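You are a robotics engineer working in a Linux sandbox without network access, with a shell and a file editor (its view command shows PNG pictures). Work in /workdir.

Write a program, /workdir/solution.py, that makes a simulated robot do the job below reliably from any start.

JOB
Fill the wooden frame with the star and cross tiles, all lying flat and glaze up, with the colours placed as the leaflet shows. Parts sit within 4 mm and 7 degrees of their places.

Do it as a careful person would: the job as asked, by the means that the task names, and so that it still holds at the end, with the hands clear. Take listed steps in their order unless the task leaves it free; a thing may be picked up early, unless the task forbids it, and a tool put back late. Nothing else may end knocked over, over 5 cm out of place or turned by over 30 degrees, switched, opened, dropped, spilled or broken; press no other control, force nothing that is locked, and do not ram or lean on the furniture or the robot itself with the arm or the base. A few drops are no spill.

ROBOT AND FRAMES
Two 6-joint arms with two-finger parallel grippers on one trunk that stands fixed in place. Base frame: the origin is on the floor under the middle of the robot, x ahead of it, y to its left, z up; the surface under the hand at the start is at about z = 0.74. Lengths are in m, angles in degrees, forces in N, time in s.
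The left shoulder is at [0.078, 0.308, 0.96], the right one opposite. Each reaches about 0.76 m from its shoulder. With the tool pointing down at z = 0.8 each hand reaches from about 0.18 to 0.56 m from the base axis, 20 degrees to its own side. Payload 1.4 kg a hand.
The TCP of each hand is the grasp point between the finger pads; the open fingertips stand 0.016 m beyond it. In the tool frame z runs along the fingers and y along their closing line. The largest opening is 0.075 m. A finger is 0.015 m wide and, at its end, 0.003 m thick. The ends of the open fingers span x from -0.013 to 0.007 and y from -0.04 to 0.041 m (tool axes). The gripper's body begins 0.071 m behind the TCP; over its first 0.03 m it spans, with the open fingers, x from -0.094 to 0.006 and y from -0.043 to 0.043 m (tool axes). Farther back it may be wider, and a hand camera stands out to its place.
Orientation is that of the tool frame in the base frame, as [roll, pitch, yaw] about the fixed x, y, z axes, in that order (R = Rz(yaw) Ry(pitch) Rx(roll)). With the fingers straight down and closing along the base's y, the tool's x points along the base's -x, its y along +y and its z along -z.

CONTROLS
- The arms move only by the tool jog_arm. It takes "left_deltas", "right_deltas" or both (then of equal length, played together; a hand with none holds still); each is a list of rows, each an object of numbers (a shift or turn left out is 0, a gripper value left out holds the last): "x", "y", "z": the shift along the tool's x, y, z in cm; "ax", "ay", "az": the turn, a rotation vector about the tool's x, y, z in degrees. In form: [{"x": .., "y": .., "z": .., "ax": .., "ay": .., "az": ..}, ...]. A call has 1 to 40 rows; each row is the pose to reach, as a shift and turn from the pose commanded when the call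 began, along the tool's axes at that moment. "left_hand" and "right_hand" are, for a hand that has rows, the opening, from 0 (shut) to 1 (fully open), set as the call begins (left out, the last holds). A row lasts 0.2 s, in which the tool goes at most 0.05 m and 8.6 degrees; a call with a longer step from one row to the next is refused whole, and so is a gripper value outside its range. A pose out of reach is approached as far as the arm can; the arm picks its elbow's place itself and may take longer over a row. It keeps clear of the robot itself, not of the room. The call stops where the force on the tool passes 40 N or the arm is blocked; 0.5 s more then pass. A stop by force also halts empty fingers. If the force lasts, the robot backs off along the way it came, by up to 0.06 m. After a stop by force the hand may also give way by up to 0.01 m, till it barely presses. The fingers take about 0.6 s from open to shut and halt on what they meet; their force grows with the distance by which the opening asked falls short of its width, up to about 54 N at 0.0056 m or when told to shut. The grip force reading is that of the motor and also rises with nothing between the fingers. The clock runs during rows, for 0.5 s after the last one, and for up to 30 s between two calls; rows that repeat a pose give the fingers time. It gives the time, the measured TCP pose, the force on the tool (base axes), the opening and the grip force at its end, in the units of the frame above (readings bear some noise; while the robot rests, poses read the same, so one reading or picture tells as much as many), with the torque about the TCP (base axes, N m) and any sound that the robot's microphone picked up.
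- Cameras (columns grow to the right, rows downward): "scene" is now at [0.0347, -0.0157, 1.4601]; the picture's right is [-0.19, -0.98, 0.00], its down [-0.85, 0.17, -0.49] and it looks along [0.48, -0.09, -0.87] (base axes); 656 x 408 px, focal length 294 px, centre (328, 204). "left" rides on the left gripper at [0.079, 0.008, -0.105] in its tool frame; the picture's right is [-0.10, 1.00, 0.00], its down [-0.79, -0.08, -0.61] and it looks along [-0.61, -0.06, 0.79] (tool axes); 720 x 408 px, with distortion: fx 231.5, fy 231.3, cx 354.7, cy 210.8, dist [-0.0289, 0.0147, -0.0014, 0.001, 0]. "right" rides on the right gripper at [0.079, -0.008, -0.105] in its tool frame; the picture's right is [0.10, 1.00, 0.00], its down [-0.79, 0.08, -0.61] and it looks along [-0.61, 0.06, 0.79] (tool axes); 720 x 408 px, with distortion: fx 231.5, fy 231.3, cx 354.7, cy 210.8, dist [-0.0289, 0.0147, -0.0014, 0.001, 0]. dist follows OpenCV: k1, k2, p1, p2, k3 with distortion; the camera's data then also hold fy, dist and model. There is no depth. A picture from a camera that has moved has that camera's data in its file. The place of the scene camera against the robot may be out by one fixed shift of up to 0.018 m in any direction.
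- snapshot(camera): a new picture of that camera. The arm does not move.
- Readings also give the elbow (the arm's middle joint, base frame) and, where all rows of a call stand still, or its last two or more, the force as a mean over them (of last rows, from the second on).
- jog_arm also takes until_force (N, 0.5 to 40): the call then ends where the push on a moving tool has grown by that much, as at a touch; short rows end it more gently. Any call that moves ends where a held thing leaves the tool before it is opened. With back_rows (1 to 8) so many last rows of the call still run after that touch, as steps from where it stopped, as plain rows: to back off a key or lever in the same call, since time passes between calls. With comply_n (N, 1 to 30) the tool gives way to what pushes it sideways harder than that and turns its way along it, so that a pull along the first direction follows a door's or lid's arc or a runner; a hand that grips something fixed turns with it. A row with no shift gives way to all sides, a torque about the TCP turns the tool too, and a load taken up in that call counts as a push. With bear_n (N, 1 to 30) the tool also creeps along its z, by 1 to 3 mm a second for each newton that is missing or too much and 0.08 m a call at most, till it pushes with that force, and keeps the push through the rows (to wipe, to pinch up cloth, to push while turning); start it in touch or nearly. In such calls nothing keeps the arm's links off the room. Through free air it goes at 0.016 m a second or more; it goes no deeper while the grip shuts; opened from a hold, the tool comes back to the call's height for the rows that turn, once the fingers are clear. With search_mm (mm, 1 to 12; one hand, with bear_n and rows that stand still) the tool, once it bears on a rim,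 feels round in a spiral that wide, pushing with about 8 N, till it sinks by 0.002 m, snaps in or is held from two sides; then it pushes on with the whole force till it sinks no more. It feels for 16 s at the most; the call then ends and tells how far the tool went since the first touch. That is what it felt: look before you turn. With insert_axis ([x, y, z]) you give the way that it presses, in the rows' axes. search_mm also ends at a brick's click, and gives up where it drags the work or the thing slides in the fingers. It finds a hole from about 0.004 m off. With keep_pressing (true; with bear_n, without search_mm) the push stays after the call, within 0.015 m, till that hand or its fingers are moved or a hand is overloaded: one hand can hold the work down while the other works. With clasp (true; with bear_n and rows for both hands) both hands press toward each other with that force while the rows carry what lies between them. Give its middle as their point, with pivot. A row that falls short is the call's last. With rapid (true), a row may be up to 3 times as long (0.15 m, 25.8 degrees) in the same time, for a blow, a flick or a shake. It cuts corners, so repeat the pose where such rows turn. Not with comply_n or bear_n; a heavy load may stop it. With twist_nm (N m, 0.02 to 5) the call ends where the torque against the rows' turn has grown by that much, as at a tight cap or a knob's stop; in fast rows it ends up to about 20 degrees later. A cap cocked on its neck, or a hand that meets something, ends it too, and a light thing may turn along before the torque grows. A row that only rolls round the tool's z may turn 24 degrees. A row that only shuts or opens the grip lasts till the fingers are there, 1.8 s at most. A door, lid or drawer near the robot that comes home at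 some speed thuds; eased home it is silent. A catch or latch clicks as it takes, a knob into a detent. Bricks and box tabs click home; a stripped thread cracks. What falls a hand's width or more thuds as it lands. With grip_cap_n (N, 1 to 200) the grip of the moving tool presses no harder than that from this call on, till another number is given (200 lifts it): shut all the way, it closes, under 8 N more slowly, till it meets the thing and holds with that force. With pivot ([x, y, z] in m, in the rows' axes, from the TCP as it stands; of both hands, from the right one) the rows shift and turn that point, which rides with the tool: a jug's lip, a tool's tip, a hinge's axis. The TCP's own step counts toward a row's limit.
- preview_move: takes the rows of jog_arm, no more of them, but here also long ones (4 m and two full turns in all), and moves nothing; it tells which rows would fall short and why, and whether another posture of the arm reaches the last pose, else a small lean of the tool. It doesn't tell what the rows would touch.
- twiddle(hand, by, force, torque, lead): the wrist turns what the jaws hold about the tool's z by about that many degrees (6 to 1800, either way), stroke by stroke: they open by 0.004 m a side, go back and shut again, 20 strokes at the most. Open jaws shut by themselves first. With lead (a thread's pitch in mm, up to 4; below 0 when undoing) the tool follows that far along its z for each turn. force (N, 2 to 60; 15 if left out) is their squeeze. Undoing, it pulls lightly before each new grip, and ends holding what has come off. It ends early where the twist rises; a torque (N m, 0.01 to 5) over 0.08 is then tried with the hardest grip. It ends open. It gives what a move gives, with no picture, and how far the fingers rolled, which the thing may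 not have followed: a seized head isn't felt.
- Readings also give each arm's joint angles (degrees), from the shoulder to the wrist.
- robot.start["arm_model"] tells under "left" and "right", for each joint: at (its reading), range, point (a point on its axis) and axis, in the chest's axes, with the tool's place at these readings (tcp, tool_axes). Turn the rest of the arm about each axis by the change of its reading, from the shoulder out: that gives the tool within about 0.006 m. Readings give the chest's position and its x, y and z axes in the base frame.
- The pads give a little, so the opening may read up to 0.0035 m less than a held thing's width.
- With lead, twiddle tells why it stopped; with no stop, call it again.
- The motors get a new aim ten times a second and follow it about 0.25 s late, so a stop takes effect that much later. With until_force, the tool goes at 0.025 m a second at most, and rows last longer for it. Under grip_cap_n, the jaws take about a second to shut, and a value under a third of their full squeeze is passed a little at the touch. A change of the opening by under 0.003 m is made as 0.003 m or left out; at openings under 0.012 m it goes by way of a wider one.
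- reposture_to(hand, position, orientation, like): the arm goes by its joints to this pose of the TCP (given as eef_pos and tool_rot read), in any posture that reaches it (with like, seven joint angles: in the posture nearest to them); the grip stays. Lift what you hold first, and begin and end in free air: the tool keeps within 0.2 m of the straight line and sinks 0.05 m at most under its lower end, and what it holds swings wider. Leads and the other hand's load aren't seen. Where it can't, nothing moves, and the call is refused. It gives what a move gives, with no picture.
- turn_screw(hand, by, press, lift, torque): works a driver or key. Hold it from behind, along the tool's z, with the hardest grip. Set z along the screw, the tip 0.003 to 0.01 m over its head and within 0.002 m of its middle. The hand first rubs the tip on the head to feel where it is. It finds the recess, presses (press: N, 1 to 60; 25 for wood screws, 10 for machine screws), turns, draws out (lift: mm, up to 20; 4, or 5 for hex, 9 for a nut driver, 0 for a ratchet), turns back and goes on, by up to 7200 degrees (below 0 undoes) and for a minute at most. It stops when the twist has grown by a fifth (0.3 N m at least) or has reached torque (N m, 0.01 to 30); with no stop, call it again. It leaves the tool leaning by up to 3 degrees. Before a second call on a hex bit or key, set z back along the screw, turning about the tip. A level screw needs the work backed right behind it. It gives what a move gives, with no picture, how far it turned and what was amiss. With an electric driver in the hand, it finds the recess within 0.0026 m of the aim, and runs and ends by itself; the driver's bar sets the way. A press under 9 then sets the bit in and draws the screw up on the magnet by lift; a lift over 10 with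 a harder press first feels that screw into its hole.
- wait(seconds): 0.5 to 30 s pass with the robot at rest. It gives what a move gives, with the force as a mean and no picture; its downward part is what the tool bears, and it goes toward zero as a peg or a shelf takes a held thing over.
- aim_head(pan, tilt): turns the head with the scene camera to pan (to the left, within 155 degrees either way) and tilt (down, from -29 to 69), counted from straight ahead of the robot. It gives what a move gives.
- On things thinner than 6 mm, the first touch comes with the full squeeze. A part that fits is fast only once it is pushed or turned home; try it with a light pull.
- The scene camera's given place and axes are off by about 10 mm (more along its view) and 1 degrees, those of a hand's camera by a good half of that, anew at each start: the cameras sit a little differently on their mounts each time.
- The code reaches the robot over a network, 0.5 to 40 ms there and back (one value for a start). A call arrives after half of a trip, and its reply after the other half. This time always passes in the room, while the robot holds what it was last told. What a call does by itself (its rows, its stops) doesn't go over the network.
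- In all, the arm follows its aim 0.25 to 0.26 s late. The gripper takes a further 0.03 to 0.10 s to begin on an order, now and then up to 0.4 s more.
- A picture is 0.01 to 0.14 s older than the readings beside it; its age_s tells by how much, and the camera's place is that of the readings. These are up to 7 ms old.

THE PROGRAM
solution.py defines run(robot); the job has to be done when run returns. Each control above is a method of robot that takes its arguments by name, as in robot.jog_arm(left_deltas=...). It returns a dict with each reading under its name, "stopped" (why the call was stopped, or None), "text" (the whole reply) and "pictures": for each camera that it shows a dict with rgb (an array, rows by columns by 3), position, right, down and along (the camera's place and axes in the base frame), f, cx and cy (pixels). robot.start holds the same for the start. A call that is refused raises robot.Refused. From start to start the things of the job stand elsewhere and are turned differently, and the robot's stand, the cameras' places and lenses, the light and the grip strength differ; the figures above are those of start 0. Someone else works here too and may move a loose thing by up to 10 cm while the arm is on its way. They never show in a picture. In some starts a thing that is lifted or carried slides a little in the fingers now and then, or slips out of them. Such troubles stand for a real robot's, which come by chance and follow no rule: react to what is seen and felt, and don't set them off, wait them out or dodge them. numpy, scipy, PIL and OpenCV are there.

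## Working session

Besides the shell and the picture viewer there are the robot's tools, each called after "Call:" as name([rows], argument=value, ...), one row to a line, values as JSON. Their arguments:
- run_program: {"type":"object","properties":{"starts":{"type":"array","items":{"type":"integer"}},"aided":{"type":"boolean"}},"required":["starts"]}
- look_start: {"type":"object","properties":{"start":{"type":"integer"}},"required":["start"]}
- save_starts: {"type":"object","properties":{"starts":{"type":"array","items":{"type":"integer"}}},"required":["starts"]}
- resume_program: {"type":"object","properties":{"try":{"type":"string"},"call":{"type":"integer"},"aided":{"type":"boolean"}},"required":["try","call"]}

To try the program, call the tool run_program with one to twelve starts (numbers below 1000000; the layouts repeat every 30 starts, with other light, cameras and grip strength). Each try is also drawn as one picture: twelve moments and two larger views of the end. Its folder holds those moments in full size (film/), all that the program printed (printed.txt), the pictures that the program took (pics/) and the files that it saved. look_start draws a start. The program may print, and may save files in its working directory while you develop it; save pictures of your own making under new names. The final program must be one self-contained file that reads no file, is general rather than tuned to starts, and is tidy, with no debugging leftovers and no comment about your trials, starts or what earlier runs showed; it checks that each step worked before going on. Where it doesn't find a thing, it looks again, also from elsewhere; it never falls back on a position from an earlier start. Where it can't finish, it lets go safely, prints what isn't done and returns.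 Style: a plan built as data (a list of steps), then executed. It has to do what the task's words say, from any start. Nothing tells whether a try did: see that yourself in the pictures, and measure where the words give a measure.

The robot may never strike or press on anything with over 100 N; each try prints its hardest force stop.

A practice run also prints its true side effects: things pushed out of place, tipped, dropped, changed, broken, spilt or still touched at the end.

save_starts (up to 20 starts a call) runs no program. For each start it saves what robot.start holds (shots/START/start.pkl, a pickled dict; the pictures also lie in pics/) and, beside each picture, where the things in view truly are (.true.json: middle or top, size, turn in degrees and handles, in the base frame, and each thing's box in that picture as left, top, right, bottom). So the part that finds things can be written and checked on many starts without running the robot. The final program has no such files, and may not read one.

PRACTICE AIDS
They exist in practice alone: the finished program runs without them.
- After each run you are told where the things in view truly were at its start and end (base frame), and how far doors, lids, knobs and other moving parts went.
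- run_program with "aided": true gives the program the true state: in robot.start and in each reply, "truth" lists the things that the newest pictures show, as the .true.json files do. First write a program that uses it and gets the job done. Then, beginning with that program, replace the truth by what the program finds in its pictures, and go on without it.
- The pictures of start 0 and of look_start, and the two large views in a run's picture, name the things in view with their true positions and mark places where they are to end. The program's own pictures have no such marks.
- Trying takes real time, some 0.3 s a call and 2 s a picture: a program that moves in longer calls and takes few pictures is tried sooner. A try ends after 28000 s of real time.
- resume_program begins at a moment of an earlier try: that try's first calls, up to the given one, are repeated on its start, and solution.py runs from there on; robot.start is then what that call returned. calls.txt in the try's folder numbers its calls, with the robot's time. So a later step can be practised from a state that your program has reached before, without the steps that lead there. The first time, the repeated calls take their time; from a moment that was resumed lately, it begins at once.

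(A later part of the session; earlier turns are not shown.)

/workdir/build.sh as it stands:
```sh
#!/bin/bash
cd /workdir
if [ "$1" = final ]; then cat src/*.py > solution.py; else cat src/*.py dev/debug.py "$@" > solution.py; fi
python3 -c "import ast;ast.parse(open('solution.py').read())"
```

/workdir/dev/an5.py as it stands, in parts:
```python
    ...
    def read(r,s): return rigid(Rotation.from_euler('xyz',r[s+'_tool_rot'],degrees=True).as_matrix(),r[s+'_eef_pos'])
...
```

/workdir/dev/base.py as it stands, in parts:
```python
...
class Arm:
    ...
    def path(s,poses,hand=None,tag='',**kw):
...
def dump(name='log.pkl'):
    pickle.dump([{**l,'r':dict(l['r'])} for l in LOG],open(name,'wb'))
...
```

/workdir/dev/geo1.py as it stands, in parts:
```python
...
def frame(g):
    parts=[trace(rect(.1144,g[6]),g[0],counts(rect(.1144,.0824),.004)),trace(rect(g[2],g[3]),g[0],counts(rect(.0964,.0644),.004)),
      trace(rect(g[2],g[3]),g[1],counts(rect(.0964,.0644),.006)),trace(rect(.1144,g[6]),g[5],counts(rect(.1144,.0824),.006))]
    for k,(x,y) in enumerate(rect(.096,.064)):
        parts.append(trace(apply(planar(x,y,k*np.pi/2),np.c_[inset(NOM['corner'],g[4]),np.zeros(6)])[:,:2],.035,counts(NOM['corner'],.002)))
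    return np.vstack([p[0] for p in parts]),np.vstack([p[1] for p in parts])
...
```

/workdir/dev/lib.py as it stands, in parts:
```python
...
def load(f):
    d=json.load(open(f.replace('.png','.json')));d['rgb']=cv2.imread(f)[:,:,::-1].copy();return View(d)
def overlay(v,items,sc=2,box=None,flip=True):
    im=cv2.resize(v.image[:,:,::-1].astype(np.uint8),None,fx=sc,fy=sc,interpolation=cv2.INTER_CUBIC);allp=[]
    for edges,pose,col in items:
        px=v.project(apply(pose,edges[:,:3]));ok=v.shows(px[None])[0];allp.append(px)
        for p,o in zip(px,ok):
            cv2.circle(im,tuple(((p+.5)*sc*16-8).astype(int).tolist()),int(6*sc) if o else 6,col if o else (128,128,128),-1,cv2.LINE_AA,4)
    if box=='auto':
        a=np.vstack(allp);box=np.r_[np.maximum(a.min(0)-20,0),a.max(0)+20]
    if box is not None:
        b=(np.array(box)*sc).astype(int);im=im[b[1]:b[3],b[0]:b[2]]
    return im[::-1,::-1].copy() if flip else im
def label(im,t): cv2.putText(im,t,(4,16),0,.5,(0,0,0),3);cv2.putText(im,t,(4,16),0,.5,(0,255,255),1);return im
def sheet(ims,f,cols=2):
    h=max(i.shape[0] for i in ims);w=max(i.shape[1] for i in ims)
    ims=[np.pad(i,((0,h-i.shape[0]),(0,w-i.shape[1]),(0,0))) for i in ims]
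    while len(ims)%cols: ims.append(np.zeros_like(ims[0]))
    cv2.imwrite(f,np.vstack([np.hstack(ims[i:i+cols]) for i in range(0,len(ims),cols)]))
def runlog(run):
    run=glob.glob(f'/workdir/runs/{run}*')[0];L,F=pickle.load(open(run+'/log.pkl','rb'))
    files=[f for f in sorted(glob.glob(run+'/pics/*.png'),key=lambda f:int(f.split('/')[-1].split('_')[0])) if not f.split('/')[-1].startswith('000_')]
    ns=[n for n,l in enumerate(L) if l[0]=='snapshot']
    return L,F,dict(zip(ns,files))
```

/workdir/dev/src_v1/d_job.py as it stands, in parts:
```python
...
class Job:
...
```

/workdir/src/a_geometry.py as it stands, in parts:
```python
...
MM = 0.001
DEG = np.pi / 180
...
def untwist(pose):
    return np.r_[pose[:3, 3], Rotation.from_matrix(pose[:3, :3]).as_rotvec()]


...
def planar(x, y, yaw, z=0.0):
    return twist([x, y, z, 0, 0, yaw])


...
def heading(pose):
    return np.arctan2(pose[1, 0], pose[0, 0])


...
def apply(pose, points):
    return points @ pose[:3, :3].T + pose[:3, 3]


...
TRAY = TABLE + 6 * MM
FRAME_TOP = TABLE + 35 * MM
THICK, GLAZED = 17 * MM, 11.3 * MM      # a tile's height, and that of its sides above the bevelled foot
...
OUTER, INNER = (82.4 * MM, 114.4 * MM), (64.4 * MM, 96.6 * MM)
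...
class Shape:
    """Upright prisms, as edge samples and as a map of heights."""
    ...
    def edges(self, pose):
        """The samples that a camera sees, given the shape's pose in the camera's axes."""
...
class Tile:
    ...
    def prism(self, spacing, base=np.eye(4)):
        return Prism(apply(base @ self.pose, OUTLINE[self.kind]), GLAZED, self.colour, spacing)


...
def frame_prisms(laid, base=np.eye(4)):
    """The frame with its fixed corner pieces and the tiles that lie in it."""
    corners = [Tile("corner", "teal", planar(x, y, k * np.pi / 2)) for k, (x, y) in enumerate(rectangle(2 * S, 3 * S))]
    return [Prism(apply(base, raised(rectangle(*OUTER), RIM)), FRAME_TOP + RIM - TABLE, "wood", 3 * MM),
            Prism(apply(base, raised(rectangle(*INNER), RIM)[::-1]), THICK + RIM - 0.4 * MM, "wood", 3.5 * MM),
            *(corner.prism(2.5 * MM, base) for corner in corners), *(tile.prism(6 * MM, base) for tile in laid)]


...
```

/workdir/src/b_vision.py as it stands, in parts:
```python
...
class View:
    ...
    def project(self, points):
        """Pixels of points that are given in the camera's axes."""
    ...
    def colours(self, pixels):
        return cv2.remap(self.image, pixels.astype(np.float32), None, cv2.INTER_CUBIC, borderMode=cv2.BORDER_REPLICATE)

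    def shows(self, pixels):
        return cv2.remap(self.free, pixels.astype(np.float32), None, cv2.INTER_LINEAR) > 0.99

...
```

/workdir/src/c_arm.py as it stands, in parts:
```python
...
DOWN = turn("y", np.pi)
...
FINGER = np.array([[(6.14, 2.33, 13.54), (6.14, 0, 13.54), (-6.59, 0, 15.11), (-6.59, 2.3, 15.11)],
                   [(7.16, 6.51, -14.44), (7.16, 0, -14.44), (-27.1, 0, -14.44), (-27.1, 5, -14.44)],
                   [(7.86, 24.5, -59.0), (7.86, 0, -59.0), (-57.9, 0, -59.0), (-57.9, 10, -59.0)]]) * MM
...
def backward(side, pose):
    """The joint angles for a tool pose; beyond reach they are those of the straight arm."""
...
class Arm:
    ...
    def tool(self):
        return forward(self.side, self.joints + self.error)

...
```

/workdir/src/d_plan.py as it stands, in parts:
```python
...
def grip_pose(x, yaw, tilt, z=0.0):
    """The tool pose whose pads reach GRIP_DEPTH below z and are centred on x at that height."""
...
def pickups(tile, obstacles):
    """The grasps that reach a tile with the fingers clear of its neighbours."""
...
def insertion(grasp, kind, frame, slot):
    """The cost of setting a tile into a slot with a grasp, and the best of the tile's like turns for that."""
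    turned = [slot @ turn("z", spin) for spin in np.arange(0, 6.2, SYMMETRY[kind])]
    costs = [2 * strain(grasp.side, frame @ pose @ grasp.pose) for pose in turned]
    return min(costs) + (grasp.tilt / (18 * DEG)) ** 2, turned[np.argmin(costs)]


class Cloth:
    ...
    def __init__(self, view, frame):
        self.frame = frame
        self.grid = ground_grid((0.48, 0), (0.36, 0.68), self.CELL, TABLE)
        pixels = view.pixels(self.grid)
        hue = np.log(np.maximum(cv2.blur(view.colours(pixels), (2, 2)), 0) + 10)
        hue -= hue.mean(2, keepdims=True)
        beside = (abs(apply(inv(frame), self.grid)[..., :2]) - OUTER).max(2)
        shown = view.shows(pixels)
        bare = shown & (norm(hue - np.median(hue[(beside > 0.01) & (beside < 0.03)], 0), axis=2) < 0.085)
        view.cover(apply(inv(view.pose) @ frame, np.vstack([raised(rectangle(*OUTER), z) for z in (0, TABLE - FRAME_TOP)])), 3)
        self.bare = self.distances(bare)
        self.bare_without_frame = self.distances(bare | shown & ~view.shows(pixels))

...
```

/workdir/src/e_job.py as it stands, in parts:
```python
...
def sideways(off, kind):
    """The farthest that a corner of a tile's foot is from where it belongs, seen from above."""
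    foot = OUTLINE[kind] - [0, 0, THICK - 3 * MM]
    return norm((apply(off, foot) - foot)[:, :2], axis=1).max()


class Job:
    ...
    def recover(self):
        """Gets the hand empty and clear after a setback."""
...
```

View /workdir/dev/a.png

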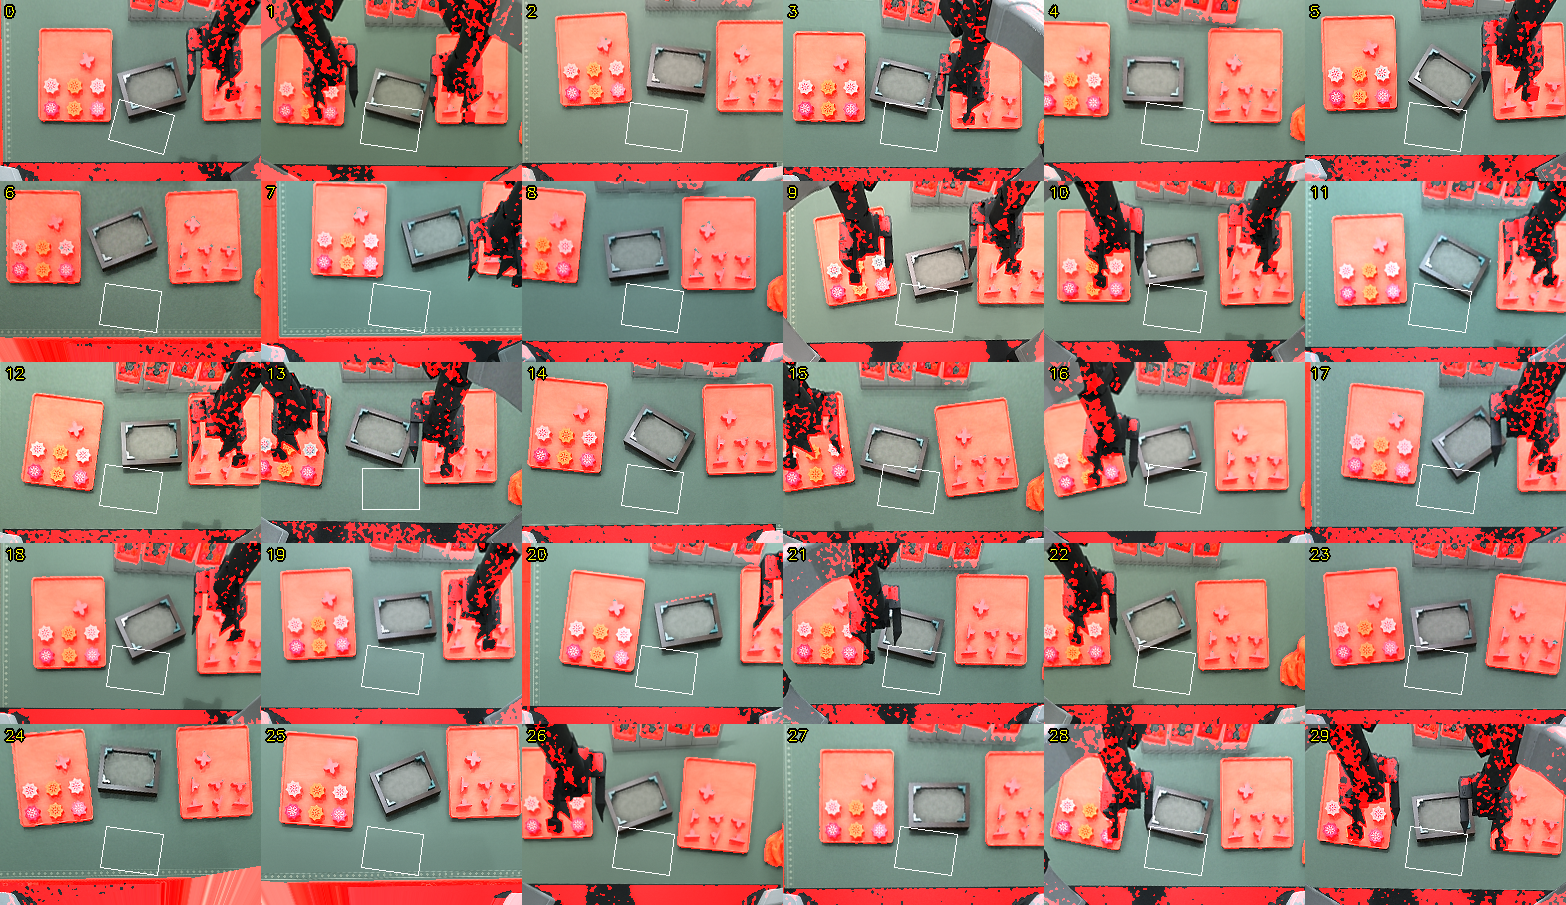

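```bash
cd /workdir; python3 - <<'E'
p='/workdir/src/d_plan.py';s=open(p).read()
s=s.replace('''        hue = np.log(np.maximum(cv2.blur(view.colours(pixels), (2, 2)), 0) + 10)
        hue -= hue.mean(2, keepdims=True)
        beside = (abs(apply(inv(frame), self.grid)[..., :2]) - OUTER).max(2)
        shown = view.shows(pixels)
        bare = shown & (norm(hue - np.median(hue[(beside > 0.01) & (beside < 0.03)], 0), axis=2) < 0.085)
''','''        colours = np.log(np.maximum(cv2.blur(view.colours(pixels), (3, 3)), 0) + 10)
        beside = (abs(apply(inv(frame), self.grid)[..., :2]) - OUTER).max(2)
        colours -= np.median(colours[(beside > 0.01) & (beside < 0.03)], 0)
        shown = view.shows(pixels)
        bare = shown & (colours.std(2) < 0.04) & (colours.mean(2) > -0.7)
''')
open(p,'w').write(s)
E
cat > dev/debug.py <<'E'


# ======== development hooks (not part of the final program)
import time as _time, pickle as _pickle, functools as _ft, os as _os, traceback as _tb
np.set_printoptions(precision=1,suppress=True,linewidth=220,floatmode='fixed')
_notes=open('notes.txt','w');_LOG=[];_FITS=[];_N=[0];_last={}
def say(*a): print(*a,file=_notes,flush=True)
def six(m): return np.asarray(m)/np.repeat([MM,DEG],3)
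def pl(p): return '(%.0f %.0f %.1f %.1f)'%(p[0,3]*1e3,p[1,3]*1e3,p[2,3]*1e3,heading(p)/DEG)
class _Rec:
    def __init__(s,robot): s.robot=robot;s.start=robot.start;s.Refused=robot.Refused;_LOG.append(('start',{},{k:v for k,v in dict(robot.start).items() if k!='pictures'}))
    def __getattr__(s,name):
        def call(**kw):
            _N[0]+=1
            try: r=getattr(s.robot,name)(**kw)
            except s.Refused as e: say(_N[0],'!!! REFUSED',name,e);_LOG.append(('refused',kw,{}));raise
            d=dict(r)
            if 'pictures' in d: d['pictures']={c:{k:v for k,v in p.items() if k!='rgb'} for c,p in d['pictures'].items()}
            _LOG.append((name,kw,d));_last.update(d)
            if d.get('stopped') or 'out of reach' in d.get('text',''): say(_N[0],'!!!',d.get('stopped'),[l for l in d['text'].split('\n') if 'reach' in l])
            extra=[l for l in d.get('text','').split('\n') if any(w in l for w in('sound','heard','thud','click','slip','left the','microphone'))]
            if extra: say(_N[0],'!!! text',extra)
            return r
        return call
def _hook(cls,name,after=None,before=None):
    f=getattr(cls,name,None)
    if f is None: return
    @_ft.wraps(f)
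    def g(s,*a,**k):
        c=before(s,*a,**k) if before else None
        try: r=f(s,*a,**k)
        except Trouble as e:
            if not getattr(e,'said',0):
                say(_N[0],'TROUBLE in',name,e,'sc %.2f'%_last['bf'].score if 'bf' in _last else '');e.said=1
                if 'bf' in _last: _keep('bad',_last['bf'])
            raise
        if after: after(s,r,c,*a,**k)
        return r
    setattr(cls,name,g)
_fit=fit
def fit(view,edges,*a,**k): r=_fit(view,edges,*a,**k);r.edges=edges;r.view=view;_last['all']=_last.get('all',[])[-60:]+[r];return r
_bf=best_fit
def best_fit(*a,**k): _last['bf']=_bf(*a,**k);return _last['bf']
def _keep(kind,f,**more):
    arm=_last.get('arm');_FITS.append(dict(n=_last.get('shot'),kind=kind,pose=f.pose,score=f.score,edges=f.edges.astype(np.float16),**more,**(dict(side=arm.side,op=arm.opening,cam=arm.camera,tool=arm.tool) if arm else {})))
def _find(pose): return min(_last['all'],key=lambda f:abs(f.pose-pose).max())
def _pic(s,r,c): _last['arm']=s;_last['shot']=_N[0]
_hook(Arm,'picture',_pic)
def _fol(s,r,c,path,*a,**k):
    if VERBOSE: say(_N[0],'   move',s.side[0],'dq',(path[-1]-c)/DEG,'err',np.array2string((s.joints-path[-1])/DEG,precision=2),'op %.1f'%(s.opening*1e3))
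VERBOSE=False
_hook(Arm,'follow',_fol,lambda s,*a,**k:s.joints.copy())
_hook(Arm,'calibrate',lambda s,r,c:say(_N[0],'CALIBRATE',s.side,r,six(untwist(inv(s.given)@s.camera)),'sc %.2f'%_last['bf'].score))
def _acc(s,r,c,view,found): _last['fit']=found
_hook(Arm,'accept',_acc)
def _sc(): return 'sc %.2f seen %.2f'%(_last['fit'].score,_last['fit'].seen)
def _frame(s,r,c,arm,*a,**k):
    t='';_keep('frame',_last['fit'],laid=[(t.kind,t.colour,t.pose) for t in s.laid])
    if _last.get('slot') is not None and s.held:
        off=inv(arm.frame@_last['slot'])@arm.tool@s.held.pose;t='OFF %s miss %.1f'%(six(untwist(off)),sideways(off,s.held.kind)*1e3)
    say(_N[0],' frame',pl(arm.frame),_sc(),'dq',arm.error/DEG,t)
_hook(Job,'see_frame',_frame)
def _tile(s,r,c,arm,view,tile,*a,**k):
    t='';_keep('tile',_last['fit'],tile=(tile.kind,tile.colour))
    if _last.get('grasp') is not None: t='OFF %s'%six(untwist(inv(tile.pose)@arm.tool@inv(_last['grasp'].pose)))
    say(_N[0],' tile',pl(tile.pose),_sc(),'dq',arm.error/DEG,t)
_hook(Job,'see_tile',_tile)
def _held(s,r,c,arm,*a,**k):
    f=_find(inv(arm.camera)@s.held.pose);_keep('held',f,tile=(s.held.kind,s.held.colour))
    say(_N[0],' held',six(untwist(_last['grasp'].pose@s.held.pose)),'sc %.2f seen %.2f op %.1f'%(f.score,f.seen,arm.opening*1e3),'SLID' if f is _last['bf'] else '')
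_hook(Job,'see_held',_held)
def _pick(s,tile,grasp,*a,**k):
    _last['grasp']=grasp;_last['slot']=None
    say(_N[0],'PICK',grasp.side,tile.kind,tile.colour,pl(tile.pose),'tilt %.0f w %.0f op %.0f cost %.1f'%(grasp.tilt/DEG,grasp.width*1e3,grasp.opening*1e3,grasp.cost),'q',(backward(grasp.side,tile.pose@grasp.pose)/DEG).round().astype(int))
_hook(Job,'pick',None,_pick)
def _ins(s,arm,slot,*a,**k): _last['slot']=slot;say(_N[0],'INSERT',pl(slot),'q',(backward(arm.side,arm.frame@slot@inv(s.held.pose))/DEG).round().astype(int))
_hook(Job,'insert',None,_ins)
def _mea(s,r,c,arm,view,tile,*a,**k):
    if r is None: return say(_N[0],'MEASURE',tile.kind,'none')
    f=_find(inv(view.pose)@arm.frame@tile.pose@r);_keep('laid',f,tile=(tile.kind,tile.colour),slot=tile.pose)
    say(_N[0],'MEASURE',tile.kind,pl(tile.pose),six(untwist(r)),'sc %.2f seen %.2f'%(f.score,f.seen))
_hook(Job,'measure',_mea)
_hook(Job,'spot',lambda s,r,c,*a,**k:say(_N[0],' spot',len(s.tiles),' '.join(t.kind[0]+t.colour[0]+pl(t.pose) for t in s.tiles)))
_hook(Job,'set_down',None,lambda s,arm,rest,*a,**k:say(_N[0],'SET DOWN',pl(rest)))
_hook(Job,'survey',lambda s,r,c,*a,**k:say(_N[0],'SURVEY',pl(r.frame)))
_hook(Job,'direct_route',lambda s,r,c,*a,**k:say(_N[0],'ROUTE %.1f'%r[0]))
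_hook(Job,'detour',lambda s,r,c,*a,**k:say(_N[0],'DETOUR %.1f'%r[0]))
for _n in ('travel','approach','pull_frame','find_tiles','recover','lay','get_ready','press','inspect'): _hook(Job,_n)
_wp=work_place
def work_place(*a): r=_wp(*a);say(_N[0],'WORK PLACE',pl(r));return r
_run=run
def run(robot):
    t=_time.time()
    try: _run(_Rec(robot))
    except Exception: say(_tb.format_exc());raise
    finally:
        say('END real time %.0f'%(_time.time()-t),'clock',_last.get('clock'),'calls',_N[0]);_pickle.dump((_LOG,_FITS),open('log.pkl','wb'))
E
cat > dev/ov.py <<'E'
# ov.py run cols scale box|auto|all|tile n...
exec(open('/workdir/dev/lib.py').read())
L,F,P=runlog(sys.argv[1]);ims=[];mode=sys.argv[4]
COL={'frame':(0,0,255),'tile':(255,0,255),'held':(255,0,255),'laid':(0,255,255),'bad':(255,255,0)}
for n in map(int,sys.argv[5:]):
    n=min(k for k in P if k>=n);v=load(P[n]);v.image=255*(v.image/255)**.8
    items=[(f['edges'].astype(float),f['pose'],COL[f['kind']]) for f in F if f['n']==n]
    if mode=='tile' and items:
        f=[f for f in F if f['n']==n];f=([x for x in f if x['kind']!='frame'] or f)[0];c=v.project(f['pose'][None,:3,3])[0];box=np.maximum(np.r_[c-[95,80],c+[95,70]],0)
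    else: box=None if mode=='all' or (not items and mode in('auto','tile')) else 'auto' if mode=='auto' else tuple(map(int,mode.split(',')))
    ims.append(label(overlay(v,items,float(sys.argv[3]),box,'scene' not in P[n]),str(n)))
sheet(ims,'/workdir/dev/a.png',int(sys.argv[2]))
E
cat > dev/n.sh <<'E'
#!/bin/bash
# n.sh run [from to]: compact notes
f=$(ls -d /workdir/runs/$1*|head -1)/notes.txt
if [ -z "$2" ]; then grep -v '^[0-9]*  ' $f; else awk -v a=$2 -v b=$3 '$1>=a&&$1<=b' $f | sed 's/ dq \[[^]]*\]//; s/  */ /g; s/\[ /[/g' | cut -c1-${4:-170}; fi
E
chmod +x dev/n.sh
cat > dev/x3.py <<'E'


def _run(robot):
    job = Job(robot)
    for step, arguments in PLAN:
        for job.setbacks in range(2):
            try:
                step(job, *arguments)
                break
            except Trouble as trouble:
                print(f"{step.__name__}{arguments}: {trouble}")
                job.recover()
        else:
            return
E
./build.sh dev/x3.py; cat > dev/t11.py <<'E'
exec(open('/workdir/dev/lib.py').read())
t=Tile('half','teal',planar(.45,-.3,np.pi,TRAY+THICK));o=Shape(frame_prisms([],planar(.33,0,0,FRAME_TOP))+[Tile('half','teal',planar(.49,-.3,0,TRAY+THICK)).prism(1)])
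t0=time.time();P=list(pickups(t,o));print(time.time()-t0,[(g.side,round(g.tilt/DEG),round(g.opening*1e3),round(g.cost,1)) for g in P][:12])
print(insertion(P[0],'half',planar(.335,0,-8*DEG,FRAME_TOP),planar(2*S,S,np.pi))[0])
for tl in (0,15,30): print(apply(grip_pose(0,0,tl*DEG),FINGER[0])*1e3)
E
python3 dev/t11.py
```

```text
0.018825054168701172 [('right', 0, 51, np.float64(0.9)), ('right', 5, 51, np.float64(0.8)), ('right', 10, 51, np.float64(0.9)), ('right', 15, 51, np.float64(1.1)), ('right', 20, 51, np.float64(1.3)), ('right', 25, 51, np.float64(1.7)), ('right', 30, 51, np.float64(2.2)), ('right', 35, 51, np.float64(2.9)), ('right', 40, 51, np.float64(4.0)), ('right', 0, 51, np.float64(0.9)), ('right', 5, 51, np.float64(0.8)), ('right', 10, 51, np.float64(0.9))]
inf
[[-8.7   2.33 -5.43]
 [-8.7   0.   -5.43]
 [ 4.03  0.   -7.  ]
 [ 4.03  2.3  -7.  ]]
[[-6.21  2.33 -7.  ]
 [-6.21  0.   -7.  ]
 [ 6.49  0.   -5.22]
 [ 6.49  2.3  -5.22]]
[[-3.79  2.33 -7.  ]
 [-3.79  0.   -7.  ]
 [ 8.02  0.   -1.99]
 [ 8.02  2.3  -1.99]]
```

Call:
run_program(starts=[1])

```text
start 1: the program ran to its end; ended at 329 s after 304 calls; force stops 0; side effects: none; picture: runs/014_start1/film.png
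truly, at the start (base frame, m): tile frame middle [0.453, -0.017, 0.757], turned -104.0 degrees; blue star tile middle [0.386, 0.251, 0.754], turned -92.0 degrees; yellow star tile middle [0.475, 0.335, 0.754], turned -66.0 degrees; cross tile middle [0.569, 0.285, 0.754], turned -72.0 degrees; yellow star tile middle [0.39, 0.339, 0.754], turned -53.0 degrees; white star tile middle [0.471, 0.247, 0.754], turned -40.0 degrees; white star tile middle [0.478, 0.424, 0.754], turned -79.0 degrees; blue star tile middle [0.393, 0.427, 0.754], turned -27.0 degrees; half cross tile middle [0.408, -0.218, 0.754], turned -85.0 degrees; cross tile middle [0.572, -0.262, 0.754], turned -100.0 degrees; half cross tile middle [0.408, -0.399, 0.754], turned -98.0 degrees; half cross tile middle [0.407, -0.304, 0.754], turned -20.0 degrees; half cross tile middle [0.459, -0.395, 0.754], turned 85.0 degrees; half cross tile middle [0.469, -0.311, 0.754], turned 100.0 degrees; half cross tile middle [0.474, -0.226, 0.754], turned 175.0 degrees; right tile tray middle [0.53, -0.308, 0.747], turned -90.0 degrees
truly, at the end (base frame, m): tile frame middle [0.334, 0.0, 0.757], turned -98.0 degrees; blue star tile middle [0.386, 0.251, 0.754], turned -92.0 degrees; yellow star tile middle [0.374, 0.058, 0.766], turned -98.0 degrees; cross tile middle [0.569, 0.285, 0.754], turned -72.0 degrees; yellow star tile middle [0.39, 0.339, 0.754], turned -53.0 degrees; white star tile middle [0.479, 0.244, 0.754], turned -40.0 degrees; white star tile middle [0.478, 0.424, 0.754], turned -79.0 degrees; blue star tile middle [0.393, 0.427, 0.754], turned -27.0 degrees; half cross tile middle [0.408, -0.218, 0.754], turned -85.0 degrees; cross tile middle [0.572, -0.262, 0.754], turned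 -100.0 degrees; half cross tile middle [0.377, -0.039, 0.766], turned 81.0 degrees; half cross tile middle [0.384, 0.022, 0.766], turned 82.0 degrees; half cross tile middle [0.459, -0.395, 0.754], turned 85.0 degrees; half cross tile middle [0.343, 0.082, 0.771], turned 172.0 degrees; half cross tile middle [0.474, -0.226, 0.754], turned 175.0 degrees; left tile tray middle [0.523, 0.333, 0.747], turned -92.0 degrees
pull_frame(): the frame is not in the hand
lay('star', 'white', 1, 0, 0): the tile does not go into its slot
lay('star', 'white', 1, 0, 0): the tile is not where it was
```

```bash
cd /workdir; dev/n.sh 014; dev/n.sh 014 20 60
```

```text
6 SURVEY (449 -28 775.0 -15.1)
11 CALIBRATE left True [ -3.8  -1.2 -10.2   0.3   0.3   0.3] sc 0.82
19 CALIBRATE right True [-5.0  2.3 -7.3 -0.2 -0.1 -0.4] sc 0.81
24 SURVEY (449 -28 775.0 -15.0)
24 WORK PLACE (335 3 775.0 -8.0)
44 !!! stopped in row 3 (right hand): the held thing left the tool; the commanded pose is now the measured one []
44 !!! text ['stopped in row 3 (right hand): the held thing left the tool; the commanded pose is now the measured one']
50 SURVEY (329 -10 775.0 -8.9)
50 WORK PLACE (335 3 775.0 -8.0)
93 ROUTE 0.8
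93 PICK right half teal (396 -334 758.4 68.4) tilt 5 w 31 op 51 cost 0.1 q [ -5  35 110  30  91  17]
109 INSERT (64 32 0.0 180.0) q [ 46  54  71  50  88 -33]
127 MEASURE half (64 32 0.0 180.0) [ 1.6  2.9 -0.1 -0.2  0.2  0.5] sc 0.86 seen 1.00
127 ROUTE 1.2
127 PICK right half teal (386 -413 760.7 -7.9) tilt 5 w 31 op 51 cost 0.6 q [-23  35 109  35  95  75]
139 INSERT (64 -32 0.0 180.0) q [ 41  43  91  42  88 -39]
161 MEASURE half (64 -32 0.0 180.0) [-0.5 -0.3 -0.0  0.1  0.2 -0.3] sc 0.88 seen 1.00
161 ROUTE 1.8
161 PICK right half teal (475 -323 756.0 -169.5) tilt 5 w 31 op 51 cost 0.6 q [-7 43 96 39 95 72]
181 INSERT (0 96 0.0 -90.0) q [49 55 69 54 93 59]
205 MEASURE half (0 96 0.0 -90.0) [-1.2 -0.9 -0.0  0.0  0.1 -2.8] sc 0.50 seen 1.00
205 ROUTE 0.4
205 PICK left star yellow (475 332 760.9 22.7) tilt 5 w 55 op 75 cost 0.1 q [ 4 48 85 42 90  4]
220 INSERT (32 64 0.0 0.0) q [-37  44  88  44  90  -8]
236 MEASURE star (32 64 0.0 0.0) [-0.3 -0.0 -0.2  0.6  0.5  0.4] sc 0.86 seen 1.00
236 ROUTE 0.6
236 PICK left star white (476 236 762.5 3.0) tilt 5 w 55 op 75 cost 0.1 q [-9 49 83 43 91 10]
250 INSERT (32 0 0.0 0.0) q [-45  52  74  51  89 -13]
293 TROUBLE in insert the tile does not go into its slot sc 0.62
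293 SET DOWN (477 238 762.2 4.8)
298 ROUTE 0.9
298 PICK left star white (489 417 763.6 9.8) tilt 10 w 55 op 75 cost 0.1 q [ 16  49  82  39  87 -16]
302 TROUBLE in see_tile the tile is not where it was sc 0.35
END real time 354 clock 328.6 calls 304
21 frame (450 -27 775.0 -14.6) sc 0.65 seen 0.85 
24 SURVEY (449 -28 775.0 -15.0)
24 WORK PLACE (335 3 775.0 -8.0)
26 frame (453 -25 775.0 -14.8) sc 0.72 seen 0.70 
28 frame (453 -26 775.0 -14.9) sc 0.70 seen 0.67 
30 frame (453 -26 775.0 -14.9) sc 0.72 seen 0.64 
31 frame (452 -26 775.0 -14.9) sc 0.72 seen 0.64 
33 frame (452 -25 775.0 -14.8) sc 0.71 seen 0.52 
35 frame (452 -25 775.0 -14.8) sc 0.74 seen 0.41 
37 frame (446 -20 775.0 -13.2) sc 0.76 seen 0.53 
39 frame (396 -11 775.0 -7.8) sc 0.74 seen 0.55 
41 frame (360 -8 775.0 -7.5) sc 0.69 seen 0.56 
43 frame (332 -5 775.0 -8.2) sc 0.69 seen 0.56 
44 !!! stopped in row 3 (right hand): the held thing left the tool; the commanded pose is now the measured one []
44 !!! text ['stopped in row 3 (right hand): the held thing left the tool; the commanded pose is now the measured one']
50 SURVEY (329 -10 775.0 -8.9)
50 WORK PLACE (335 3 775.0 -8.0)
52 spot 7 sw(488 412 762.5 8.7) sw(473 235 761.1 1.9) sy(397 330 761.8 34.5) sw(391 242 761.2 40.1) sb(405 420 763.1 15.6) sy(481 324 761.3 21.1) ct(574 269 760.8 15.0)
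54 spot 7 sw(488 415 763.4 9.3) sw(475 240 761.8 2.7) sy(400 334 763.6 34.8) sy(481 327 760.3 21.4) sb(407 423 764.1 16.7) sb(395 245 762.5 40.2) ct(576 272 759.8 15.4)
56 spot 7 sw(490 414 764.3 9.1) sw(478 237 764.3 2.5) sy(486 325 764.6 21.9) sw(574 271 761.5 15.5) sy(400 334 763.6 34.8) sb(407 423 764.1 16.7) sb(395 245 762.5 40.2)
59 spot 11 ht(386 -413 762.2 -7.8) ct(561 -281 759.7 80.3) ht(464 -413 761.9 175.8) ht(393 -337 752.9 69.9) sw(490 414 764.3 9.1) sw(478 237 764.3 2.5) sy(486 325 764.6 2
```

```bash
cd /workdir; dev/n.sh 014 93 205 | grep -v -e spot -e '^[0-9]* held' | sed 's/frame ([^)]*)//; s/seen//'; echo; dev/n.sh 014 220 304 | grep -v -e spot | sed 's/frame ([^)]*)//; s/seen//' | awk '$2!="held" || NR%6==0'
```

```text
93 ROUTE 0.8
93 PICK right half teal (396 -334 758.4 68.4) tilt 5 w 31 op 51 cost 0.1 q [-5 35 110 30 91 17]
97 tile (392 -333 756.9 69.2) sc 0.69  1.00 OFF [-4.4 2.8 20.7 0.1 -0.5 -0.4]
99 tile (393 -334 756.5 69.2) sc 0.66  1.00 OFF [-0.1 4.7 11.7 0.1 0.2 -0.1]
101 tile (393 -334 757.2 69.6) sc 0.72  1.00 OFF [0.1 -0.2 10.5 -1.3 0.2 -0.5]
102 tile (393 -334 757.1 69.6) sc 0.71  1.00 OFF [0.2 -0.0 10.6 -1.4 0.3 -0.5]
104 tile (393 -333 756.9 69.6) sc 0.63  1.00 OFF [0.1 -1.6 1.3 -1.3 0.2 -0.0]
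106 tile (393 -333 757.2 69.8) sc 0.67  1.00 OFF [-0.4 -0.3 -0.3 -0.8 0.4 -0.4]
109 INSERT (64 32 0.0 180.0) q [46 54 71 50 88 -33]
111  sc 0.74  0.49 OFF [6.7 -0.3 34.4 -0.3 -1.4 -0.3] miss 7.2
113  sc 0.77  0.47 OFF [2.3 -1.1 23.9 0.1 -1.1 0.3] miss 3.0
115  sc 0.75  0.47 OFF [-0.0 0.4 20.1 0.7 -0.7 0.1] miss 0.6
117  sc 0.77  0.46 OFF [-0.5 0.3 8.9 1.0 -1.3 -0.2] miss 0.6
119  sc 0.75  0.47 OFF [-2.7 -1.4 5.5 -0.1 -0.3 -0.2] miss 3.2
121  sc 0.77  0.47 OFF [-1.2 0.6 5.4 0.6 -1.1 -0.1] miss 1.2
123  sc 0.77  0.45 OFF [-0.3 1.9 1.9 1.3 -1.3 -0.3] miss 2.2
127  sc 0.77  0.59 
127 MEASURE half (64 32 0.0 180.0) [1.6 2.9 -0.1 -0.2 0.2 0.5] sc 0.86  1.00
127 ROUTE 1.2
127 PICK right half teal (386 -413 760.7 -7.9) tilt 5 w 31 op 51 cost 0.6 q [-23 35 109 35 95 75]
131 tile (374 -408 757.5 -9.2) sc 0.78  1.00 OFF [3.5 2.1 16.1 0.0 -0.1 -0.6]
133 tile (374 -408 757.3 -9.0) sc 0.77  1.00 OFF [0.1 1.9 14.3 -0.2 0.7 -0.3]
134 tile (374 -408 757.2 -9.0) sc 0.76  1.00 OFF [0.1 2.0 14.4 -0.1 0.6 -0.3]
136 tile (374 -407 757.7 -9.3) sc 0.81  1.00 OFF [1.3 0.7 -1.1 0.5 0.7 0.2]
139 INSERT (64 -32 0.0 180.0) q [41 43 91 42 88 -39]
141  sc 0.70  0.72 OFF [-1.9 2.3 41.6 0.3 -0.4 0.9] miss 3.3
143  sc 0.69  0.68 OFF [-2.1 0.0 23.6 -0.3 -0.3 0.3] miss 2.3
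145  sc 0.68  0.68 OFF [-1.6 0.1 23.5 -0.4 -0.6 -0.0] miss 1.4
147  sc 0.70  0.67 OFF [-0.1 1.1 23.5 -0.3 -1.2 -0.3] miss 1.1
149  sc 0.69  0.62 OFF [-1.2 2.0 11.3 0.5 -0.7 -0.7] miss 2.5
151  sc 0.70  0.61 OFF [-2.2 0.5 8.0 0.9 -0.2 -0.2] miss 2.4
153  sc 0.69  0.61 OFF [-2.4 0.5 7.9 1.0 -0.3 -0.1] miss 2.5
155  sc 0.70  0.61 OFF [-2.4 0.4 7.9 1.0 -0.6 -0.1] miss 2.4
157  sc 0.67  0.61 OFF [-2.2 0.5 7.6 0.6 -0.1 -0.5] miss 2.6
161  sc 0.70  0.86 
161 MEASURE half (64 -32 0.0 180.0) [-0.5 -0.3 -0.0 0.1 0.2 -0.3] sc 0.88  1.00
161 ROUTE 1.8
161 PICK right half teal (475 -323 756.0 -169.5) tilt 5 w 31 op 51 cost 0.6 q [-7 43 96 39 95 72]
165 tile (472 -326 754.5 -171.4) sc 0.75  1.00 OFF [-4.8 -1.8 15.5 0.0 0.5 0.3]
167 tile (472 -325 755.1 -171.6) sc 0.73  1.00 OFF [-0.4 -0.1 14.6 0.6 -0.5 0.2]
168 tile (473 -326 754.8 -171.6) sc 0.72  1.00 OFF [0.1 -0.6 15.1 0.4 -0.4 0.2]
170 tile (474 -324 755.9 -172.2) sc 0.70  1.00 OFF [-1.1 1.4 -1.9 0.4 -0.3 0.4]
172 tile (474 -323 756.5 -172.1) sc 0.71  1.00 OFF [-1.6 0.6 -1.3 0.0 0.1 -0.1]
174 tile (475 -325 756.6 -172.4) sc 0.70  1.00 OFF [-2.0 -2.3 -0.6 -1.0 0.7 0.4]
176 tile (476 -325 756.6 -172.3) sc 0.72  1.00 OFF [-0.3 -2.3 -0.4 -1.1 0.6 0.1]
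178 tile (477 -325 757.0 -172.1) sc 0.72  1.00 OFF [0.1 -0.1 -0.7 -0.8 0.8 -0.2]
181 INSERT (0 96 0.0 -90.0) q [49 55 69 54 93 59]
183  sc 0.59  0.84 OFF [3.1 -8.4 38.4 0.3 -2.4 0.7] miss 9.3
185  sc 0.62  0.78 OFF [-0.8 1.4 29.1 0.5 -0.2 0.4] miss 1.9
187  sc 0.62  0.79 OFF [-0.3 0.8 23.1 0.1 -0.6 0.3] miss 0.9
189  sc 0.62  0.76 OFF [-1.2 0.9 14.4 0.2 -0.7 -0.2] miss 1.4
191  sc 0.62  0.78 OFF [-0.2 -0.0 14.5 0.1 -1.1 -0.2] miss 0.2
193  sc 0.60  0.76 OFF [-2.3 -0.7 7.4 -0.4 -1.0 -0.2] miss 2.4
195  sc 0.61  0.72 OFF [-4.1 -0.4 5.0 -0.0 -1.0 0.2] miss 4.0
197  sc 0.62  0.70 OFF [-3.8 -0.4 5.1 0.1 -0.0 0.4] miss 4.0
199  sc 0.61  0.71 OFF [-4.0 -0.4 5.0 0.1 -0.1 -0.2] miss 4.1
201  sc 0.62  0.70 OFF [-3.9 -0.4 5.1 0.0 -0.3 -0.0] miss 3.8
205  sc 0.62  0.90 
205 MEASURE half (0 96 0.0 -90.0) [-1.2 -0.9 -0.0 0.0 0.1 -2.8] sc 0.50  1.00
205 ROUTE 0.4
205 PICK left star yellow (475 332 760.9 22.7) tilt 5 w 55 op 75 cost 0.1 q [4 48 85 42 90 4]

220 INSERT (32 64 0.0 0.0) q [-37 44 88 44 90 -8]
222  sc 0.68  0.75 OFF [-1.2 1.3 37.5 1.9 0.3 0.4] miss 2.4
224  sc 0.65  0.76 OFF [5.6 -2.2 25.9 0.6 -0.8 0.0] miss 6.2
226 held [-0.0 0.7 -1.8 0.0 -1.3 -2.2] sc 0.51  0.78 op 56.0 
226  sc 0.66  0.73 OFF [0.3 0.2 19.2 1.4 0.8 -0.1] miss 0.6
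228  sc 0.64  0.75 OFF [5.0 -3.1 15.9 -0.1 -0.6 -0.3] miss 6.1
230  sc 0.67  0.73 OFF [-0.8 0.1 18.0 0.9 1.0 0.0] miss 1.2
232 held [-0.2 0.7 -1.6 0.1 -1.3 -1.9] sc 0.55  0.76 op 55.6 
232  sc 0.66  0.74 OFF [-0.1 -0.5 7.8 1.3 1.1 0.4] miss 0.6
236  sc 0.68  0.82 
236 MEASURE star (32 64 0.0 0.0) [-0.3 -0.0 -0.2 0.6 0.5 0.4] sc 0.86  1.00
236 ROUTE 0.6
236 PICK left star white (476 236 762.5 3.0) tilt 5 w 55 op 75 cost 0.1 q [-9 49 83 43 91 10]
240 tile (477 239 761.7 4.1) sc 0.83  1.00 OFF [4.2 -0.4 20.9 -0.5 -1.1 0.3]
242 tile (476 238 761.7 4.4) sc 0.79  1.00 OFF [0.5 0.6 13.4 -0.9 0.3 0.1]
243 tile (476 238 761.7 4.7) sc 0.80  1.00 OFF [0.5 0.6 13.4 -1.1 0.3 -0.1]
245 tile (476 238 762.0 4.5) sc 0.79  1.00 OFF [-0.3 -0.3 -1.7 -0.4 1.3 0.5]
247 tile (477 238 762.2 4.8) sc 0.80  1.00 OFF [1.1 -0.6 1.2 -0.6 1.1 0.2]
250 INSERT (32 0 0.0 0.0) q [-45 52 74 51 89 -13]
252  sc 0.63  0.64 OFF [0.7 3.6 40.0 1.6 -0.5 -0.4] miss 4.2
254  sc 0.65  0.62 OFF [6.4 2.2 28.8 0.5 -1.1 0.4] miss 7.3
256  sc 0.65  0.62 OFF [0.3 0.6 20.6 0.3 0.9 -0.1] miss 0.8
258  sc 0.65  0.61 OFF [3.8 -1.1 16.1 0.4 0.9 -0.2] miss 3.9
260  sc 0.66  0.62 OFF [4.8 -0.5 23.5 0.9 1.1 0.2] miss 4.6
262  sc 0.65  0.62 OFF [3.1 0.8 18.4 0.3 0.5 0.2] miss 3.2
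264  sc 0.66  0.61 OFF [5.5 -0.7 23.6 0.7 0.4 0.5] miss 5.8
266  sc 0.64  0.61 OFF [5.2 -0.4 21.4 0.6 -0.4 0.3] miss 5.5
268  sc 0.65  0.62 OFF [4.2 -1.7 25.8 0.4 0.2 0.0] miss 4.5
270  sc 0.65  0.62 OFF [1.2 -0.3 19.7 0.6 1.4 -0.4] miss 1.1
272  sc 0.65  0.61 OFF [3.6 -1.7 16.5 -0.3 0.4 -0.1] miss 4.0
274  sc 0.64  0.62 OFF [2.5 -1.6 21.4 0.2 0.9 0.7] miss 3.1
276  sc 0.66  0.61 OFF [7.3 -3.1 28.1 0.3 0.6 0.5] miss 8.0
278  sc 0.64  0.61 OFF [4.4 0.1 18.6 0.6 0.3 0.2] miss 4.4
280  sc 0.65  0.61 OFF [3.3 -0.2 23.2 0.5 0.4 0.2] miss 3.4
282  sc 0.64  0.62 OFF [1.4 -1.0 24.6 0.5 0.5 0.4] miss 1.8
284  sc 0.63  0.61 OFF [4.0 -2.3 17.0 0.9 0.5 -0.3] miss 4.5
286  sc 0.64  0.62 OFF [0.8 -1.2 21.1 1.5 1.2 -0.0] miss 0.9
288  sc 0.63  0.61 OFF [1.0 -1.8 17.6 0.1 0.0 0.2] miss 2.1
290  sc 0.64  0.61 OFF [3.3 -2.8 17.7 0.5 -0.0 0.3] miss 4.4
292  sc 0.62  0.62 OFF [-0.7 1.2 19.2 1.3 0.9 0.1] miss 1.8
293 TROUBLE in insert the tile does not go into its slot sc 0.62
293 SET DOWN (477 238 762.2 4.8)
298 ROUTE 0.9
298 PICK left star white (489 417 763.6 9.8) tilt 10 w 55 op 75 cost 0.1 q [16 49 82 39 87 -16]
302 TROUBLE in see_tile the tile is not where it was sc 0.35
```

```bash
cd /workdir; python3 dev/ov.py 014 3 3.5 tile 127 202 205 236 270 302
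```

```text
Traceback (most recent call last):
  File "/workdir/dev/ov.py", line 11, in <module>
    ims.append(label(overlay(v,items,float(sys.argv[3]),box,'scene' not in P[n]),str(n)))
                     ~~~~~~~^^^^^^^^^^^^^^^^^^^^^^^^^^^^^^^^^^^^^^^^^^^^^^^^^^^^
  File "<string>", line 14, in overlay
ValueError: The truth value of an array with more than one element is ambiguous. Use a.any() or a.all()
```

View /workdir/dev/a.png

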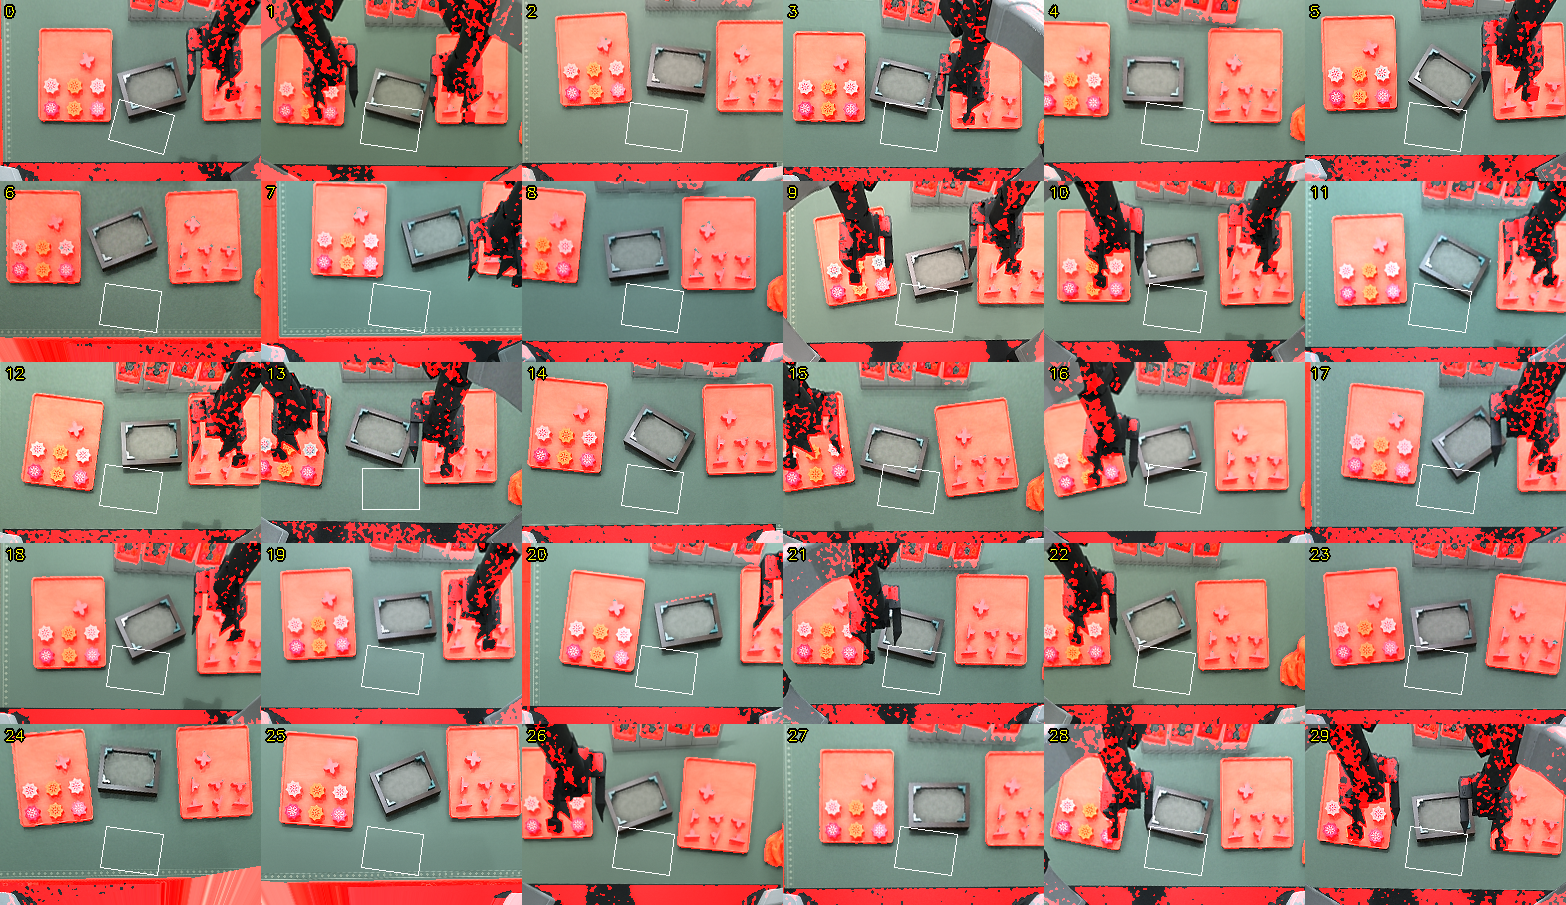

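```bash
cd /workdir; sed -i "s/if box=='auto':/if isinstance(box,str):/" dev/lib.py; rm dev/a.png; python3 dev/ov.py 014 3 3 tile 127 202 205 236 270 302
```

```text
(no output)
```

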